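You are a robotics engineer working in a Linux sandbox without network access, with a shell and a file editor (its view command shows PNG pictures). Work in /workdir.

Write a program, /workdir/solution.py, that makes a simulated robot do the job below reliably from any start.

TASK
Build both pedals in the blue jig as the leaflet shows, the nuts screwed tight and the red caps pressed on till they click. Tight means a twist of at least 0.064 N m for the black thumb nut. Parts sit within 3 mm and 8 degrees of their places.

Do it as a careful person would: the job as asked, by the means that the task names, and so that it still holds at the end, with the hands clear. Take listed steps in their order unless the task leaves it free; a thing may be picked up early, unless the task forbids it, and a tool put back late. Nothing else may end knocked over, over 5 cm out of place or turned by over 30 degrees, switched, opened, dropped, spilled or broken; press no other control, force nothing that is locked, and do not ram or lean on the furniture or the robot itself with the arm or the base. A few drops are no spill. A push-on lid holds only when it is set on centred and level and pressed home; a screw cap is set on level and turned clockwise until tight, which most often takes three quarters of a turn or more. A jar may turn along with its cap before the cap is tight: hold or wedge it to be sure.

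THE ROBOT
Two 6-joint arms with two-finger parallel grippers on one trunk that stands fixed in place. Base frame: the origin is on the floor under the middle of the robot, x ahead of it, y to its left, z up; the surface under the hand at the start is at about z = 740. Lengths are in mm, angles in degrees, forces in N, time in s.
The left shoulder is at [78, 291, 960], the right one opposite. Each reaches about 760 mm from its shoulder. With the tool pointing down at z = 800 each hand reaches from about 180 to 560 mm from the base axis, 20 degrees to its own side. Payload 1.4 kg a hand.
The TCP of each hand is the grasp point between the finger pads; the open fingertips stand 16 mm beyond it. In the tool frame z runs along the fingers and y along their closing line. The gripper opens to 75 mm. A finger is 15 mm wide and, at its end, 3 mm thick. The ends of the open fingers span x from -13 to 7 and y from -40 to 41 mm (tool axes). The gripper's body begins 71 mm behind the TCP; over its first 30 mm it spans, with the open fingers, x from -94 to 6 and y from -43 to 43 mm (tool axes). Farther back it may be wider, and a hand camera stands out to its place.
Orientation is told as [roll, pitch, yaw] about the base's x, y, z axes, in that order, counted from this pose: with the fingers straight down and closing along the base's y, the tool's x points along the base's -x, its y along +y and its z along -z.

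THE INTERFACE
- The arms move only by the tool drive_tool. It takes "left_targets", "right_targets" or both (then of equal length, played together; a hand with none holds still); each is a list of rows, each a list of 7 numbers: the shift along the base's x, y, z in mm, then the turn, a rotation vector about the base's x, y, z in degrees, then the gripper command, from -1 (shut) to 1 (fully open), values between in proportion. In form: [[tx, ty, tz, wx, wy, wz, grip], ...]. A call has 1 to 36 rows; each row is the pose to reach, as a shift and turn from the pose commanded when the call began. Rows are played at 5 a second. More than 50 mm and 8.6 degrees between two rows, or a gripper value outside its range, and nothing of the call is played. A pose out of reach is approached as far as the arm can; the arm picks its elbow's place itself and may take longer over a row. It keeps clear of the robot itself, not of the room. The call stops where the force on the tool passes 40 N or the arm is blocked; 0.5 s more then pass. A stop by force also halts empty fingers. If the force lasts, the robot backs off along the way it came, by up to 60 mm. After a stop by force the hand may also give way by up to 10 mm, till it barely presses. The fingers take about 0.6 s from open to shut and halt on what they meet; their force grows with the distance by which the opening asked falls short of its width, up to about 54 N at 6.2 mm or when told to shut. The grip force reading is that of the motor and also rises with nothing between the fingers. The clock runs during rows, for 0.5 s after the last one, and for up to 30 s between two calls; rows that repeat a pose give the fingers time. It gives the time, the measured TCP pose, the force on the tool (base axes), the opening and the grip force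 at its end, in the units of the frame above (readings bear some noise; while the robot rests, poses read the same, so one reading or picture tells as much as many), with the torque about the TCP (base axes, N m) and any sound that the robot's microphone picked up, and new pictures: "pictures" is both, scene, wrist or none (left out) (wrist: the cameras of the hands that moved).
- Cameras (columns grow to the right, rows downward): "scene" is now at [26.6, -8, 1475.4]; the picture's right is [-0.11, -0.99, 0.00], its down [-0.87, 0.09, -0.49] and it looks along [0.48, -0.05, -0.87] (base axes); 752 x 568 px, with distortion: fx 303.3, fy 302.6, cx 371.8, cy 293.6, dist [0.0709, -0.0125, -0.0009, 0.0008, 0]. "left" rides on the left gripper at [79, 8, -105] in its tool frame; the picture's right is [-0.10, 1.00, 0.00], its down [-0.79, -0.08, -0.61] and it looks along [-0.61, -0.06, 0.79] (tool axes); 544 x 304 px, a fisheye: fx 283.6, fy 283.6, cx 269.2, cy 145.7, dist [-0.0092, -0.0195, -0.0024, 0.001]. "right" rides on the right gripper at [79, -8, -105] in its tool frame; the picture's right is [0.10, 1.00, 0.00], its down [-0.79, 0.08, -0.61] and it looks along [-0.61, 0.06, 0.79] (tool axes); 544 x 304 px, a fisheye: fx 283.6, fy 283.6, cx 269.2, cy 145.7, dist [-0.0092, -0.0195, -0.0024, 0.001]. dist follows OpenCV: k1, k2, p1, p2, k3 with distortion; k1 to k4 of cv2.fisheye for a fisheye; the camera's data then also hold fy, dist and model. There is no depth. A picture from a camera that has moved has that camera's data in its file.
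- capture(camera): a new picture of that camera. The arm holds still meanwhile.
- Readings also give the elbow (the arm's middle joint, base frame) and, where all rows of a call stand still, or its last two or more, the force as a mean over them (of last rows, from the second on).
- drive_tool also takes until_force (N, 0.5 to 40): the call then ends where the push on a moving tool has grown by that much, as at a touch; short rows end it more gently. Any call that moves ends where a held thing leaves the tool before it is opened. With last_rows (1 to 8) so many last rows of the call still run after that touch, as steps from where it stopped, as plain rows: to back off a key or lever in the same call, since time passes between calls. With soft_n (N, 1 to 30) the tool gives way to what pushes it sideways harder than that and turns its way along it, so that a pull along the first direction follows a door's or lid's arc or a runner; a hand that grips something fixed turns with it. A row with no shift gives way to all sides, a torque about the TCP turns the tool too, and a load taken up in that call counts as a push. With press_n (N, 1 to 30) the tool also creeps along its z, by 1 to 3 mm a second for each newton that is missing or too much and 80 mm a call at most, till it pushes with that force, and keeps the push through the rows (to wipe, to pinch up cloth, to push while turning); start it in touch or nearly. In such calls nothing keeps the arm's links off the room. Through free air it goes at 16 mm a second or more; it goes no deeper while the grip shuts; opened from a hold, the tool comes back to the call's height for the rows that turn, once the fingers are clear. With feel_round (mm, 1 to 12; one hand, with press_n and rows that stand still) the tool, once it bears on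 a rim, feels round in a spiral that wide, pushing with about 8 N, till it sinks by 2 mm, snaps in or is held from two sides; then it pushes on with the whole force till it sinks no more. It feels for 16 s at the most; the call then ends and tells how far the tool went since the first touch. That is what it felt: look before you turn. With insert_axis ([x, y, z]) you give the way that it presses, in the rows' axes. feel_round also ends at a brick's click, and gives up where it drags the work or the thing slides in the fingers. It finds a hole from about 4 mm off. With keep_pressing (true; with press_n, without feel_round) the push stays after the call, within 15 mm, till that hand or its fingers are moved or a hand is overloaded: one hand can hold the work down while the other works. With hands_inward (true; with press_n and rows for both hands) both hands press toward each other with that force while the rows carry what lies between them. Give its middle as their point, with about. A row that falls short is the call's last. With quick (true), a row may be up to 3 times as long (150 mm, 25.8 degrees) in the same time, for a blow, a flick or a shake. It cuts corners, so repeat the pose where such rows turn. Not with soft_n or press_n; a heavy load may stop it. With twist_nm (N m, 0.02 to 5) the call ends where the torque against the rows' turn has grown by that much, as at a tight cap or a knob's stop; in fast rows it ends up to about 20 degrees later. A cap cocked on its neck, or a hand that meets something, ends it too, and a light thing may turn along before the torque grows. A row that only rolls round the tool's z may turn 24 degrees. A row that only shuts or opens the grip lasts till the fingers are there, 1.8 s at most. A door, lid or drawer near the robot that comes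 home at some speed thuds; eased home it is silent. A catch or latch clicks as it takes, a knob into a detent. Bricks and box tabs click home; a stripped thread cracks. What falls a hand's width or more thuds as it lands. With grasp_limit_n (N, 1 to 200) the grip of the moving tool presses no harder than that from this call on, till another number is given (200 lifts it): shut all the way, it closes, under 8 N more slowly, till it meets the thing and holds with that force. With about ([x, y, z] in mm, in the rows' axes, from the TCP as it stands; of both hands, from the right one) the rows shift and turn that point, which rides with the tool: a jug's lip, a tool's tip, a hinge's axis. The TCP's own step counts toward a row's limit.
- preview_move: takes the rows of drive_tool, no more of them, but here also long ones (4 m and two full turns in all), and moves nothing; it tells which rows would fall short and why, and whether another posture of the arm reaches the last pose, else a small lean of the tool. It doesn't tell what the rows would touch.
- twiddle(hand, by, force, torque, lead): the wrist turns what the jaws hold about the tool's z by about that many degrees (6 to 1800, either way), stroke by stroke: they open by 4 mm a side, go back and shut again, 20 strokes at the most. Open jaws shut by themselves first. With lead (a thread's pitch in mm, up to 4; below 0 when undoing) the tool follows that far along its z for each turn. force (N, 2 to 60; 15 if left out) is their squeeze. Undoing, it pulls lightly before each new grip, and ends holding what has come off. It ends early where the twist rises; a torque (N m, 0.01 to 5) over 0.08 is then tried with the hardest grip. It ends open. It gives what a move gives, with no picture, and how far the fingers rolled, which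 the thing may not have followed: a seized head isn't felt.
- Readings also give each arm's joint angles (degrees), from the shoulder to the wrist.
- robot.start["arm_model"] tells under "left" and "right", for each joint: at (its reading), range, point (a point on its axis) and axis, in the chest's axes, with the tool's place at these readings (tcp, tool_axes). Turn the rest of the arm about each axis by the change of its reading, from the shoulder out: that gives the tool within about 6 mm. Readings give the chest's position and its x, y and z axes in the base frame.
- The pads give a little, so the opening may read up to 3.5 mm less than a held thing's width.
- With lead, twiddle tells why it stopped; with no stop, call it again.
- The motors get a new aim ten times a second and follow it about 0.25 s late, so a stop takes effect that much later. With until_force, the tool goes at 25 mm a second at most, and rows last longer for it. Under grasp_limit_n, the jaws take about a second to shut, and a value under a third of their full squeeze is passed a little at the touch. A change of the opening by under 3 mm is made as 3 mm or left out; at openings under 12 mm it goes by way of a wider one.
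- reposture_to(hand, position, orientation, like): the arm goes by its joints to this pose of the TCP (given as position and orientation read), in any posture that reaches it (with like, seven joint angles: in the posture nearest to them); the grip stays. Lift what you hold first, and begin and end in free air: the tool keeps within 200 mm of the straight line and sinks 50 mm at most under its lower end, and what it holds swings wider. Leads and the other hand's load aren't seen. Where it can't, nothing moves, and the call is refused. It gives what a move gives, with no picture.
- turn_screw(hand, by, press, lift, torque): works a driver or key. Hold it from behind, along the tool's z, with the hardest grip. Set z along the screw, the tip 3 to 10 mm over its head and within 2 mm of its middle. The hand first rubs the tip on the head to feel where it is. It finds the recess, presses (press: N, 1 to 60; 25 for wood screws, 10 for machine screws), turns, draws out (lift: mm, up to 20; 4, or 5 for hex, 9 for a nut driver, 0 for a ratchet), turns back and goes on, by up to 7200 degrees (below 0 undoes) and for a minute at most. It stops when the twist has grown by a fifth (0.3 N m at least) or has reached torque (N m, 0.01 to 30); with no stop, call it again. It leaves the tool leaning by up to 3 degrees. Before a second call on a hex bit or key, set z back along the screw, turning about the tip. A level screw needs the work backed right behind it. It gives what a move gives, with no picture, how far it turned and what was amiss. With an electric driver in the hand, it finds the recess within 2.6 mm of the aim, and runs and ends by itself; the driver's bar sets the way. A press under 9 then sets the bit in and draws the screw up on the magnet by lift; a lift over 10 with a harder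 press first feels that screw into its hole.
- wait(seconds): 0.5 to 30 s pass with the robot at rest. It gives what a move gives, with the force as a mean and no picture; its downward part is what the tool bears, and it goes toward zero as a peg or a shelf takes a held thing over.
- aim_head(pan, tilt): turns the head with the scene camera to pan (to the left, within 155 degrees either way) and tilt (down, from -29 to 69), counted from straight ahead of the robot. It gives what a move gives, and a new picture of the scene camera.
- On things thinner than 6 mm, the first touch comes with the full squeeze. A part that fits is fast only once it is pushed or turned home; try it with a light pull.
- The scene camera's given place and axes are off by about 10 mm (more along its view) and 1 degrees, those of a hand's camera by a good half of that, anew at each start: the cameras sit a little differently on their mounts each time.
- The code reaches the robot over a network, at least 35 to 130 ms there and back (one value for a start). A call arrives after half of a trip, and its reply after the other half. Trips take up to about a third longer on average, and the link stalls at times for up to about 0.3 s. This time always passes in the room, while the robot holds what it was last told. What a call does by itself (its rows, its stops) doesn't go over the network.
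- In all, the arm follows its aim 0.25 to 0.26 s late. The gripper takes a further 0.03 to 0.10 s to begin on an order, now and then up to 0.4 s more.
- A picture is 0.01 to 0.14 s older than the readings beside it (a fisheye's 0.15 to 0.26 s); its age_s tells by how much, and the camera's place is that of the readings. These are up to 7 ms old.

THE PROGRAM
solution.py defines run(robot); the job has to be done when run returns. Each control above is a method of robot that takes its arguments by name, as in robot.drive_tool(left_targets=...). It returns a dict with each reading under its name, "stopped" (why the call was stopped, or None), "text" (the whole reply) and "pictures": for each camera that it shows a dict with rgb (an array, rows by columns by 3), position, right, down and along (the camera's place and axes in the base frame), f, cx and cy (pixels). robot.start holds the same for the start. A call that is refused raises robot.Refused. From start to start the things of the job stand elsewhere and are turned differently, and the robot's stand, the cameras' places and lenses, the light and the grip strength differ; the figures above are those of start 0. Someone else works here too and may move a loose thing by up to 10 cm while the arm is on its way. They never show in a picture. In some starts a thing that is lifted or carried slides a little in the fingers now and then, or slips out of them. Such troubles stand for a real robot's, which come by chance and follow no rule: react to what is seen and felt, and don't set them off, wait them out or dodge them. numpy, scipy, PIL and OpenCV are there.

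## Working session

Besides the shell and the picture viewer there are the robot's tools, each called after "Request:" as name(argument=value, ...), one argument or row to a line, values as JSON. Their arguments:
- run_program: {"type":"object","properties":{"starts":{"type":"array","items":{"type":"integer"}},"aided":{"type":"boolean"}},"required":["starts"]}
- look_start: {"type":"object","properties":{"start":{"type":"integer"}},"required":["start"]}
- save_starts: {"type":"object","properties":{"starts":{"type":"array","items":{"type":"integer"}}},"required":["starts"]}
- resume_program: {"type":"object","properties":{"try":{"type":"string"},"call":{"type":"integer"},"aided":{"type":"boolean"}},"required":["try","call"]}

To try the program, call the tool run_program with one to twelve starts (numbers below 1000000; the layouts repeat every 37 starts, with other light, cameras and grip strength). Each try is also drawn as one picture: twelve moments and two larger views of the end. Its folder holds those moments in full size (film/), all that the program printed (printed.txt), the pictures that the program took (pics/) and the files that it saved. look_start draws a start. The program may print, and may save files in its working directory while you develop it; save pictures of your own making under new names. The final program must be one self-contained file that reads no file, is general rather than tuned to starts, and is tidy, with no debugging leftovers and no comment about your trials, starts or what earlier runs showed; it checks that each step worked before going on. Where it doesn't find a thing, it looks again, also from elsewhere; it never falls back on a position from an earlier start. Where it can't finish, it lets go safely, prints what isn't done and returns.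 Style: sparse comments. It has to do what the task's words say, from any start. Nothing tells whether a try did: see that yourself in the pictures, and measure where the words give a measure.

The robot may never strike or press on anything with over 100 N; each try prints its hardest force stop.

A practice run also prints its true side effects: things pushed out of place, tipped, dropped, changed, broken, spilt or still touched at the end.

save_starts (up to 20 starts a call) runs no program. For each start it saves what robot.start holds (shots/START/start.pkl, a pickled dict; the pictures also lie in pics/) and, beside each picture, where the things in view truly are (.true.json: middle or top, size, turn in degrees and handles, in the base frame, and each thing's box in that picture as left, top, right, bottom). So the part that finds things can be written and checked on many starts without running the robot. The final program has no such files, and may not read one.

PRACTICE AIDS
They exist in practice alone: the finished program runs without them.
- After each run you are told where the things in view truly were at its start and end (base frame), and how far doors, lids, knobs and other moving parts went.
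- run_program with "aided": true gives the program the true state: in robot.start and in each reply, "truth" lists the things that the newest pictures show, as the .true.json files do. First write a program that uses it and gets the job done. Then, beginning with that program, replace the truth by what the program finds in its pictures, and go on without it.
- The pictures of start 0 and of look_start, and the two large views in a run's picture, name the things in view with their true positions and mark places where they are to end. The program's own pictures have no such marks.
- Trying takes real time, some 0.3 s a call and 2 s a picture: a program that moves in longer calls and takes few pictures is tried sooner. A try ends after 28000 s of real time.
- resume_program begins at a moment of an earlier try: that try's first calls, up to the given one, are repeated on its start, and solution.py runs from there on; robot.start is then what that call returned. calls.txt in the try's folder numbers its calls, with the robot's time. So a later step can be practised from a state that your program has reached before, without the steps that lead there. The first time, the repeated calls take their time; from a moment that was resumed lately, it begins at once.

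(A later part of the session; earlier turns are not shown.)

```bash
cd /workdir && ls -la . src dev && cat mk.sh && wc -l src/*.py && cat src/a_geometry.py src/b_model.py
```

```text
.:
total 240
drwxr-xr-x 10 agent agent   4096 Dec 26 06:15 .
drwxr-xr-x 22 root  root    4096 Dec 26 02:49 ..
drwxr-xr-x  2 agent agent   4096 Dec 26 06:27 __pycache__
drwxr-xr-x  4 agent agent   4096 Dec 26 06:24 bak
drwxr-xr-x  2 agent agent   4096 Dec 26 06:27 dev
-rwxr-xr-x  1 agent agent    464 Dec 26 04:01 mk.sh
-rw-r--r--  1 agent agent    983 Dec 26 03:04 mont.py
-rw-r--r--  1 agent agent   2005 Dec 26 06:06 o1.txt
-rw-r--r--  1 agent agent   2021 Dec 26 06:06 o2.txt
drwxr-xr-x  2 agent agent   4096 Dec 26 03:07 pics
drwxr-xr-x 38 agent agent   4096 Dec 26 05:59 runs
drwxr-xr-x 39 agent agent   4096 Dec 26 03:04 shots
-rw-r--r--  1 agent agent 106952 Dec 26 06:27 solution.py
drwxr-xr-x  2 agent agent   4096 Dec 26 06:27 src
drwxr-xr-x  3 agent agent   4096 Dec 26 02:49 start0
-rw-r--r--  1 agent agent    853 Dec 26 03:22 sv.py
-rw-r--r--  1 agent agent    767 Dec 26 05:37 t1.py
-rw-r--r--  1 agent agent    771 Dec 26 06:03 t10.py
-rw-r--r--  1 agent agent    689 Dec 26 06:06 t11.py
-rw-r--r--  1 agent agent    580 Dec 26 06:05 t12.py
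-rw-r--r--  1 agent agent    431 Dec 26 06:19 t13.py
-rw-r--r--  1 agent agent    689 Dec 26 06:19 t14.py
-rw-r--r--  1 agent agent   2420 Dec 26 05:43 t2.py
-rw-r--r--  1 agent agent    816 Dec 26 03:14 t3.py
-rw-r--r--  1 agent agent    647 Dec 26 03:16 t4.py
-rw-r--r--  1 agent agent   1358 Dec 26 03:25 t5.py
-rw-r--r--  1 agent agent    657 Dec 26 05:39 t6.py
-rw-r--r--  1 agent agent   1197 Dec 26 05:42 t7.py
-rw-r--r--  1 agent agent   1667 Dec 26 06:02 t8.py
-rw-r--r--  1 agent agent   1152 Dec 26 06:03 t9.py
-rw-r--r--  1 agent agent    612 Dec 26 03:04 tab.py
-rw-r--r--  1 agent agent    680 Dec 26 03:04 tab2.py
-rw-r--r--  1 agent agent    673 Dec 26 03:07 v.py

dev:
total 128
drwxr-xr-x  2 agent agent  4096 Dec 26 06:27 .
drwxr-xr-x 10 agent agent  4096 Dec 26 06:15 ..
-rw-r--r--  1 agent agent  1419 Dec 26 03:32 D.pkl
-rw-r--r--  1 agent agent  3012 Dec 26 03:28 ba.py
-rw-r--r--  1 agent agent  1605 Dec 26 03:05 base.py
-rw-r--r--  1 agent agent  6004 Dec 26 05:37 caps.pkl
-rw-r--r--  1 agent agent  1430 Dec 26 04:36 colstat.py
-rw-r--r--  1 agent agent  3631 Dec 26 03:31 dims.py
-rw-r--r--  1 agent agent  1733 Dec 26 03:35 errm.py
-rw-r--r--  1 agent agent  5513 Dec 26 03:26 fingerba.py
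-rw-r--r--  1 agent agent  3305 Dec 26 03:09 geo.py
-rw-r--r--  1 agent agent  3533 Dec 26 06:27 hooks.py
-rw-r--r--  1 agent agent   250 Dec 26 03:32 lens.pkl
-rw-r--r--  1 agent agent  3184 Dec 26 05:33 lib.py
-rw-r--r--  1 agent agent  4858 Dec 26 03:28 model0.py
-rw-r--r--  1 agent agent  6349 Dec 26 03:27 mounts.pkl
-rw-r--r--  1 agent agent 12413 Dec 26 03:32 poses.pkl
-rw-r--r--  1 agent agent   878 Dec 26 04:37 resid.py
-rw-r--r--  1 agent agent  1100 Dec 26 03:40 small.py
-rw-r--r--  1 agent agent  4040 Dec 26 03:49 x1.py
-rw-r--r--  1 agent agent  1422 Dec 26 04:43 x2.py
-rw-r--r--  1 agent agent  2930 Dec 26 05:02 x3.py
-rw-r--r--  1 agent agent  1508 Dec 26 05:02 x3b.py
-rw-r--r--  1 agent agent  1207 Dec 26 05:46 x4.py
-rw-r--r--  1 agent agent   842 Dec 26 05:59 x5.py

src:
total 128
drwxr-xr-x  2 agent agent  4096 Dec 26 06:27 .
drwxr-xr-x 10 agent agent  4096 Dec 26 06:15 ..
-rw-r--r--  1 agent agent  9580 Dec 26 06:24 a_geometry.py
-rw-r--r--  1 agent agent  6680 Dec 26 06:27 b_model.py
-rw-r--r--  1 agent agent 16133 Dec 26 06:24 c_vision.py
-rw-r--r--  1 agent agent 11719 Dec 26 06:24 d_arm.py
-rw-r--r--  1 agent agent 12994 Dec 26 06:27 e_plan.py
-rw-r--r--  1 agent agent  5199 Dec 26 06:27 f_cell.py
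-rw-r--r--  1 agent agent 15996 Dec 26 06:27 g_find.py
-rw-r--r--  1 agent agent 10003 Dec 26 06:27 h_work.py
-rw-r--r--  1 agent agent 13117 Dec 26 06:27 i_steps.py
-rw-r--r--  1 agent agent  1987 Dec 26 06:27 z_run.py
#!/bin/bash
# mk.sh [dev|final] [main file] [state file]
cd /workdir
if [ "$1" = final ]; then cat src/[a-z]_*.py | grep -v '#DEV' > solution.py
else cat src/[a-y]_*.py dev/hooks.py ${2:-src/z_run.py} > solution.py
 if [ -n "$3" ]; then python3 -c "import zlib,base64,sys; print('STATE=%r'%base64.b64encode(zlib.compress(open('$3','rb').read())))" >> solution.py; else echo "STATE=None" >> solution.py; fi
fi
python3 -m py_compile solution.py && wc -l solution.py
   243 src/a_geometry.py
   131 src/b_model.py
   320 src/c_vision.py
   248 src/d_arm.py
   247 src/e_plan.py
   104 src/f_cell.py
   286 src/g_find.py
   216 src/h_work.py
   279 src/i_steps.py
    55 src/z_run.py
  2129 total
import contextlib
import functools
import itertools

import cv2
import numpy as np
from scipy.spatial import ConvexHull

X, Y, Z = np.eye(3)


def unit(v):
    return v / (np.linalg.norm(v, axis=-1, keepdims=True) + 1e-12)


def rot(w):
    return cv2.Rodrigues(np.asarray(w, float))[0]


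def rotvec(R):
    w = np.array([R[2, 1] - R[1, 2], R[0, 2] - R[2, 0], R[1, 0] - R[0, 1]]) / 2
    s, c = np.linalg.norm(w), (np.trace(R) - 1) / 2
    if c < -0.99:
        return cv2.Rodrigues(np.ascontiguousarray(R))[0].ravel()
    return w if s < 1e-9 else w * np.arctan2(s, c) / s


def turn(axis, degrees):
    return rot(np.asarray(axis, float) * np.radians(degrees))


def angle(a, b):
    return float(np.degrees(np.arccos(np.clip(unit(a) @ unit(b), -1, 1))))


def wrap(degrees, period=360):
    return (degrees + period / 2) % period - period / 2


def swing(a, b):
    """The shortest rotation that takes direction a to direction b."""
    return turn(unit(np.cross(a, b)), angle(a, b))


def square(R):
    u, _, v = np.linalg.svd(R)
    return u @ v


def spread(shift, degrees):
    """Covariance of a pose from standard deviations in mm and degrees."""
    return np.diag(np.r_[np.broadcast_to(shift, 3), np.radians(np.broadcast_to(degrees, 3))] ** 2)


def lever(r):
    """Maps a small motion (shift, turn) about one point to that about a point r away."""
    A = np.eye(6)
    A[:3, 3:] = [[0, r[2], -r[1]], [-r[2], 0, r[0]], [r[1], -r[0], 0]]
    return A


def hinged(r, shift, degrees):
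    """Covariance of a pose that turns about a point r away from its origin."""
    return lever(-r) @ spread(shift, degrees) @ lever(-r).T


def both(R):
    return np.kron(np.eye(2), R)


class Pose:
    def __init__(self, p=(0, 0, 0), R=None):
        self.p = np.array(p, float)
        self.R = np.eye(3) if R is None else R

    def __matmul__(self, other):
        if isinstance(other, Pose):
            return Pose(self.p + self.R @ other.p, self.R @ other.R)
        return np.asarray(other, float) @ self.R.T + self.p

    def inv(self):
        return Pose(-self.p @ self.R, self.R.T)

    def local(self, points):
        return (points - self.p) @ self.R

    def moved(self, x):
        return Pose(self.p + x[:3], rot(x[3:]) @ self.R)

    def shifted(self, d):
        return Pose(self.p + d, self.R)

    def turned(self, R, about):
        return Pose(about + R @ (self.p - about), R @ self.R)

    def minus(self, other):
        return np.r_[self.p - other.p, rotvec(self.R @ other.R.T)]

    @property
    def axis(self):
        return self.R[:, 2]

    @property
    def yaw(self):
        return float(np.degrees(np.arctan2(self.R[1, 0] - self.R[0, 1], self.R[0, 0] + self.R[1, 1])))


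class Block:
    """A convex solid, given by its corners."""

    def __init__(self, corners, stuff, seen=True):
        self.corners = np.array(corners, float)
        self.stuff, self.seen = stuff, seen
        hull = ConvexHull(self.corners)
        eq = hull.equations
        self.planes = eq[np.unique(np.round(eq, 4) + 0.0, axis=0, return_index=True)[1]]
        edges = {}
        for i, (face, around) in enumerate(zip(hull.simplices, hull.neighbors)):
            for k, j in enumerate(around):
                if eq[i, :3] @ eq[j, :3] < 0.9999:
                    edges[tuple(sorted(np.delete(face, k)))] = (eq[i], eq[j])
        order = sorted(edges)
        self.ends = self.corners[np.array(order)]
        self.sides = np.array([edges[e] for e in order])
        self.centre = (self.corners.min(0) + self.corners.max(0)) / 2
        self.radius = np.linalg.norm(self.corners - self.centre, axis=1).max()
        self.outlines = {}

    def outline(self, eye, step):
        if step not in self.outlines:
            span = self.ends[:, 1] - self.ends[:, 0]
            count = np.maximum(1, np.linalg.norm(span, axis=1) / step + 0.13).astype(int)
            edge = np.repeat(np.arange(len(count)), count)
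            t = np.concatenate([(np.arange(n) + 0.5) / n for n in count])
            self.outlines[step] = self.ends[edge, 0] + span[edge] * t[:, None], unit(span)[edge], edge
        points, tangents, edge = self.outlines[step]
        return points, tangents, ((self.sides @ np.r_[eye, 1]).max(1) > 0)[edge]

    def cast(self, eye, rays):
        slope = rays @ self.planes[:, :3].T
        slope[np.abs(slope) < 1e-12] = 1e-12
        t = -(self.planes @ np.r_[eye, 1]) / slope
        entry = np.where(slope < 0, t, -np.inf)
        face, near = entry.argmax(1), entry.max(1)
        near[(near > np.where(slope > 0, t, np.inf).min(1)) | (near < 0)] = np.inf
        return near, self.planes[face, :3], np.full(len(rays), self.stuff)

    def distance(self, points):
        out = points @ self.planes[:, :3].T + self.planes[:, 3]
        if len(self.planes) == 6:
            return np.where(out.max(1) > 0, np.linalg.norm(np.maximum(out, 0), axis=1), out.max(1))
        return out.max(1)

    def skin(self, step):
        return self.outline(self.centre, step)[0]


def box(x, y, z, stuff, seen=True):
    return Block([(a, b, c) for a in x for b in y for c in z], stuff, seen)


def prism(polygon, z, stuff):
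    return Block([(a, b, c) for a, b in polygon for c in z], stuff)


def hexagon(flats, x=0.0, y=0.0):
    a = np.radians(np.arange(30, 390, 60))
    return np.c_[np.cos(a), np.sin(a)] * flats / np.sqrt(3) + (x, y)


class Turned:
    """A solid of revolution about z. Its profile runs (r, z[, stuff]) from the bottom outward, up and back in."""

    def __init__(self, profile, stuff, at=(0, 0), seen=True):
        self.at = np.array([at[0], at[1], 0.0])
        self.seen = seen
        self.stuffs = np.array([p[2] if len(p) > 2 else stuff for p in profile[:-1]])
        self.profile = np.array([p[:2] for p in profile], float)
        (self.r0, self.z0), (self.r1, self.z1) = self.profile[:-1].T, self.profile[1:].T
        self.normal = unit(np.c_[self.z1 - self.z0, self.r0 - self.r1])
        self.flat = np.abs(self.z1 - self.z0) < 1e-9
        self.slope = (self.r1 - self.r0) / np.where(self.flat, 1, self.z1 - self.z0)
        self.low, self.high = self.profile[:, 1].min(), self.profile[:, 1].max()
        self.width = self.profile[:, 0].max()
        self.centre = self.at + Z * (self.low + self.high) / 2
        self.radius = np.hypot(self.width, (self.high - self.low) / 2)
        self.outlines = {}

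    def outline(self, eye, step):
        if step not in self.outlines:
            rims = self.profile[:-1] if (self.profile[0] == self.profile[-1]).all() else self.profile
            points, tangents = [], []
            for r, z in rims[rims[:, 0] > 0]:
                a = np.linspace(0, 2 * np.pi, 4 * max(2, int(1.6 * r / step + 0.37)), endpoint=False)
                points.append(np.c_[r * np.cos(a), r * np.sin(a), 0 * a + z])
                tangents.append(np.c_[-np.sin(a), np.cos(a), 0 * a])
            count = np.where(self.flat | (self.z1 < self.z0), 0, (self.z1 - self.z0) / step + 0.63).astype(int)
            k = np.repeat(np.arange(len(count)), count)
            t = np.concatenate([(np.arange(n) + 0.5) / max(n, 1) for n in count])
            self.outlines[step] = np.vstack(points), np.vstack(tangents), k, t
        points, tangents, k, t = self.outlines[step]
        e = eye - self.at
        z = self.z0[k] + t * (self.z1 - self.z0)[k]
        r = self.r0[k] + t * (self.r1 - self.r0)[k]
        c = (r + self.slope[k] * (e[2] - z)) / (np.hypot(e[0], e[1]) + 1e-9)
        half = np.arccos(np.clip(c, -1, 1))
        a = np.arctan2(e[1], e[0]) + np.r_[half, -half]
        r, z, s = np.tile(r, 2), np.tile(z, 2), np.tile(self.slope[k], 2)
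        valid = np.r_[np.ones(len(points), bool), np.tile(np.abs(c) < 1, 2)]
        points = np.vstack([points, np.c_[r * np.cos(a), r * np.sin(a), z]])
        tangents = np.vstack([tangents, unit(np.c_[s * np.cos(a), s * np.sin(a), 1 + 0 * a])])
        return points + self.at, tangents, valid

    def cast(self, eye, rays):
        e = eye - self.at
        dx, dy, dz = rays.T[:, :, None]
        r_eye = self.r0 + self.slope * (e[2] - self.z0)
        a = dx * dx + dy * dy - (self.slope * dz) ** 2 + 1e-12
        b = e[0] * dx + e[1] * dy - r_eye * self.slope * dz
        disc = b * b - a * (e[0] ** 2 + e[1] ** 2 - r_eye ** 2)
        t = (-b - np.sign(self.z1 - self.z0) * np.sqrt(np.maximum(disc, 0))) / a
        t = np.where(self.flat, (self.z0 - e[2]) / (dz + 1e-12), t)
        x, y, z = e[0] + t * dx, e[1] + t * dy, e[2] + t * dz
        r = np.hypot(x, y)
        inside = np.where(self.flat, (r - self.r0) * (r - self.r1) <= 0,
                          (disc > 0) & ((z - self.z0) * (z - self.z1) <= 0))
        t = np.where(inside & (t > 0), t, np.inf)
        k, i = t.argmin(1), np.arange(len(rays))
        radial = self.normal[k, 0] / (r[i, k] + 1e-9)
        return t[i, k], np.c_[x[i, k] * radial, y[i, k] * radial, self.normal[k, 1]], self.stuffs[k]

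    def distance(self, points):
        q = points - self.at
        r, z = np.hypot(q[:, 0], q[:, 1])[:, None], q[:, 2:]
        dr, dz = self.r1 - self.r0, self.z1 - self.z0
        t = np.clip(((r - self.r0) * dr + (z - self.z0) * dz) / (dr * dr + dz * dz), 0, 1)
        gap = np.hypot(r - self.r0 - t * dr, z - self.z0 - t * dz).min(1)
        crossed = ((self.z0 > z) != (self.z1 > z)) & (self.r0 + self.slope * (z - self.z0) > r)
        return np.where(crossed.sum(1) % 2 == 1, -gap, gap)

    def skin(self, step):
        sides = [self.outline(self.centre + 1e4 * d, step) for d in (X, Y)]
        return np.vstack([p[ok] for p, _, ok in sides])


# Shapes, in mm. The board's frame starts on its top, in the middle of the row of rings; x points to the jig.
(OTHER, WOOD, MAT, BLUE, SOCKET, WHITE, STAND, GREEN, BRASS, STEEL, MIRROR, ALLOY, DARK, RED, AMBER, BLACK, ROSE,
 MAROON, DUSK, FINGER) = range(20)
COLOURS = np.array([  # lit from above, and on an upright face
    [(120, 120, 120), (120, 120, 120)],
    [(195, 165, 118), (95, 78, 48)],
    [(102, 120, 95), (70, 84, 64)],
    [(58, 95, 118), (50, 64, 66)],
    [(12, 25, 33), (12, 25, 33)],
    [(225, 218, 195), (135, 126, 110)],
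    [(140, 108, 68), (58, 39, 19)],
    [(36, 105, 52), (22, 62, 32)],
    [(190, 145, 45), (125, 82, 17)],
    [(135, 128, 115), (112, 96, 72)],
    [(95, 92, 86), (72, 66, 56)],
    [(150, 145, 132), (108, 98, 80)],
    [(35, 32, 28), (35, 32, 28)],
    [(190, 44, 36), (155, 33, 26)],
    [(255, 175, 90), (180, 95, 28)],
    [(72, 67, 58), (26, 21, 15)],
    [(170, 45, 45), (170, 45, 45)],
    [(55, 10, 8), (55, 10, 8)],
    [(90, 50, 50), (60, 13, 9)],
    [(45, 42, 38), (38, 34, 29)]], float)

TABLE_HEIGHT = 740.0
THICKNESS = 12.0
BOARD_X, BOARD_Y = (-41.7, 216.5), (-314.0, 314.0)
AREA = np.array([(-115, -410), (390, 410)])  # where parts may lie
JIG_X, JIG_TOP, SOCKET_Y = 149.8, 20.0, 64.0
STAND_TOP = 10.0
RINGS = {  # place in the row, radius, bore, height, radius of its stand
    'large bearing': (45, 10.6, 6.0, 7.0, 9.0),
    'bush': (100, 6.5, 3.7, 8.0, 5.6),
    'seal': (155, 11.5, 6.1, 4.0, 9.5),
    'small bearing': (210, 8.5, 3.65, 6.0, 7.0),
    'nut': (265, 8.1, 3.55, 11.0, 6.5)}
CHANNEL_Y = 36.9
CAP = [(0, 25, MAROON), (10.8, 25, MAROON), (10.8, 0), (13, 0), (13, 22), (10, 27), (0, 27)]
POST = [(10.75, JIG_TOP), (16.9, JIG_TOP), (16.9, 42), (13.3, 42), (10.75, 37)]


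def pillar(radius, top, at):
    return Turned([(0, 0), (radius, 0), (radius, top), (0, top)], STAND, at)


def board_solids():
    outline = [(JIG_X + a * (31.7 - u), b * (124.7 - v)) for a in (1, -1) for b in (1, -1) for u, v in ((0, 3), (3, 0))]
    solids = [box(BOARD_X, BOARD_Y, (-THICKNESS, 0), WOOD), box((-90, 370), (-365, 365), (-22, -11.2), MAT, False),
              prism(outline, (0, JIG_TOP), BLUE)]
    for s in (1, -1):
        solids.append(prism(hexagon(17.4, JIG_X, s * SOCKET_Y), (JIG_TOP - 0.3, JIG_TOP + 0.02), SOCKET))
        solids += [Block([(JIG_X + a * x, s * SOCKET_Y + b * y, z) for x, z in POST for y in (32, 42)], WHITE)
                   for a in (1, -1) for b in (1, -1)]
        solids += [pillar(ring[4], STAND_TOP, (0, s * ring[0])) for ring in RINGS.values()]
        solids += [box((76.5, 99.5), (s * y - 8, s * y + 8), (0, 18.2), STAND) for y in (165, 220)]
        solids.append(pillar(13.9, 12.9, (102.9, s * 280)))
        solids.append(Turned([(0, 0), (12.8, 0), (12.8, 4), (9.7, 4), (9.7, 9.2), (0, 9.2)], STAND, (179.7, s * 214.8)))
    return solids


def bench_solids():
    """The bench, and the room beside and behind the mat that the hands stay out of."""
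    spans = [((-115, 700), (-620, 620), (-60, -THICKNESS)), ((345, 700), (-620, 620), (-60, 45)), ((420, 700), (-620, 620), (-60, 400))]
    for s in (1, -1):
        spans += [((-115, 700), (s * 425, s * 620), (-60, 25)), ((-300, 700), (s * 575, s * 800), (-60, 600))]
    return [box(*span, OTHER, False) for span in spans]


def ring_solids(kind, stuff, face=None):
    _, r, bore, h, _ = RINGS[kind]
    top = [(r - 1.3, h, face), (bore + 1.3, h)] if face else []
    return [Turned([(bore, 0), (r, 0), (r, h), *top, (bore, h), (bore, 0)], stuff)]


def body_solids():
    solids = [Turned([(10.8, 0), (12.9, 0), (12.9, 9.1), (10.1, 11.7), (10.1, 62.1), (12.9, 64.3), (12.9, 76), (10.4, 76),
                      (10.4, 80), (8.65, 80, DARK), (8.65, 74, DARK), (6.6, 74, DARK), (6.6, 7), (10.8, 7), (10.8, 0)], ALLOY)]
    for s in (1, -1):
        solids += [box((-6.55, 6.55), (s * 10, s * 30.1), z, ALLOY) for z in ((6.8, 12.5), (57.1, 63.1))]
        solids.append(box((-9.65, 9.65), (s * 30.1, s * 33.1), (4, 65.8), ALLOY))
        for a in (1, -1):
            solids.append(box((a * 7.3, a * 9.65), (s * 33.1, s * 40.7), (4, 65.8), ALLOY))
            solids.append(box((a * 5.1, a * 9.65), (s * 40.7, s * 43.15), (4, 65.8), ALLOY))
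    return solids + [box((-7.3, 7.3), (s * 33.1, s * 40.7), (14, 65.7), DARK, False) for s in (1, -1)]


SHAPES = {
    'spindle': [prism(hexagon(17.1), (11.3, 20), MIRROR),
                Turned([(0, 0), (6.5, 0), (6.5, 11.3), (0, 11.3)], MIRROR),
                Turned([(0, 20), (5.85, 20), (5.85, 32), (5, 34), (3.5, 94), (3.5, 111), (3, 111), (3, 120), (0, 120)], MIRROR)],
    'seal': ring_solids('seal', GREEN),
    'large bearing': ring_solids('large bearing', STEEL, DARK),
    'body': body_solids(),
    'small bearing': ring_solids('small bearing', STEEL, ROSE),
    'bush': ring_solids('bush', BRASS),
    'nut': ring_solids('nut', BLACK),
    'cap': [Turned(CAP, RED)],
    'reflector': [box((-6.85, 6.85), (-3.3, 3.3), (0, 59.7), AMBER)]}
SHADED = {'cap': [Turned(CAP, DUSK)]}  # as it looks between the fingers
STRAYS = ('body', 'cap')  # these have no fixed place

HOMES = ([(kind, (0, s * ring[0], STAND_TOP)) for kind, ring in RINGS.items() for s in (1, -1)]
         + [('reflector', (88, s * y, 0)) for y in (165, 220) for s in (1, -1)]
         + [('spindle', (102.9, s * 280, 2)) for s in (1, -1)])


def finger_blocks(gap, slack=0.0):
    tip = [(6.3, 0, 14), (6.3, 2.8, 14), (-5.7, -0.15, 14), (-5.7, 2.5, 14)]
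    middle = [(6.4, 0, -13.2), (6.4, 7.55, -13.2), (-29.4, 0.6, -13.2), (-29.4, 2.5 + 4 * slack, -13.2)]
    root = [(6.6, 0, -45.2), (6.6, 20.7, -45.2), (-58.9, 2.9, -45.2), (-58.9, 4.5 + 14 * slack, -45.2)]
    blocks = []
    for s in (1, -1):
        blocks += [Block((np.array(corners) + Y * gap / 2) * (1, s, 1), FINGER) for corners in (tip + middle, middle + root)]
        blocks.append(box((-90, 6.6 + slack), (s * gap / 2, s * (gap / 2 + 24 + slack)), (-61 - 9 * slack, -45.2), FINGER, False))
    return blocks


def finger_solids(gap):
    return finger_blocks(gap) + [box((-94, 6.5), (gap / 2 - 36, gap / 2 + 23), (-69, -57), FINGER, False),
                                 box((-94, 4), (-43, 43), (-101, -70), FINGER, False)]


def hand_solids(gap, lens):
    """The room that a hand takes, in its tool frame."""
    camera = [lens @ (x, y, z) for x in (-13, 13) for y in (-13, 13) for z in (-23, 2)]
    bar = [np.add(end, (0, y, z)) for end in ((0, 0, -110), lens @ (0, 0, -12)) for y in (-6, 6) for z in (-6, 6)]
    return finger_blocks(gap, 1) + [box((-95, 7), (-44, 44), (-101, -69), FINGER), box((-90, 0), (-45, 45), (-270, -101), FINGER),
                                    Block(camera, FINGER), Block(bar, FINGER)]
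```

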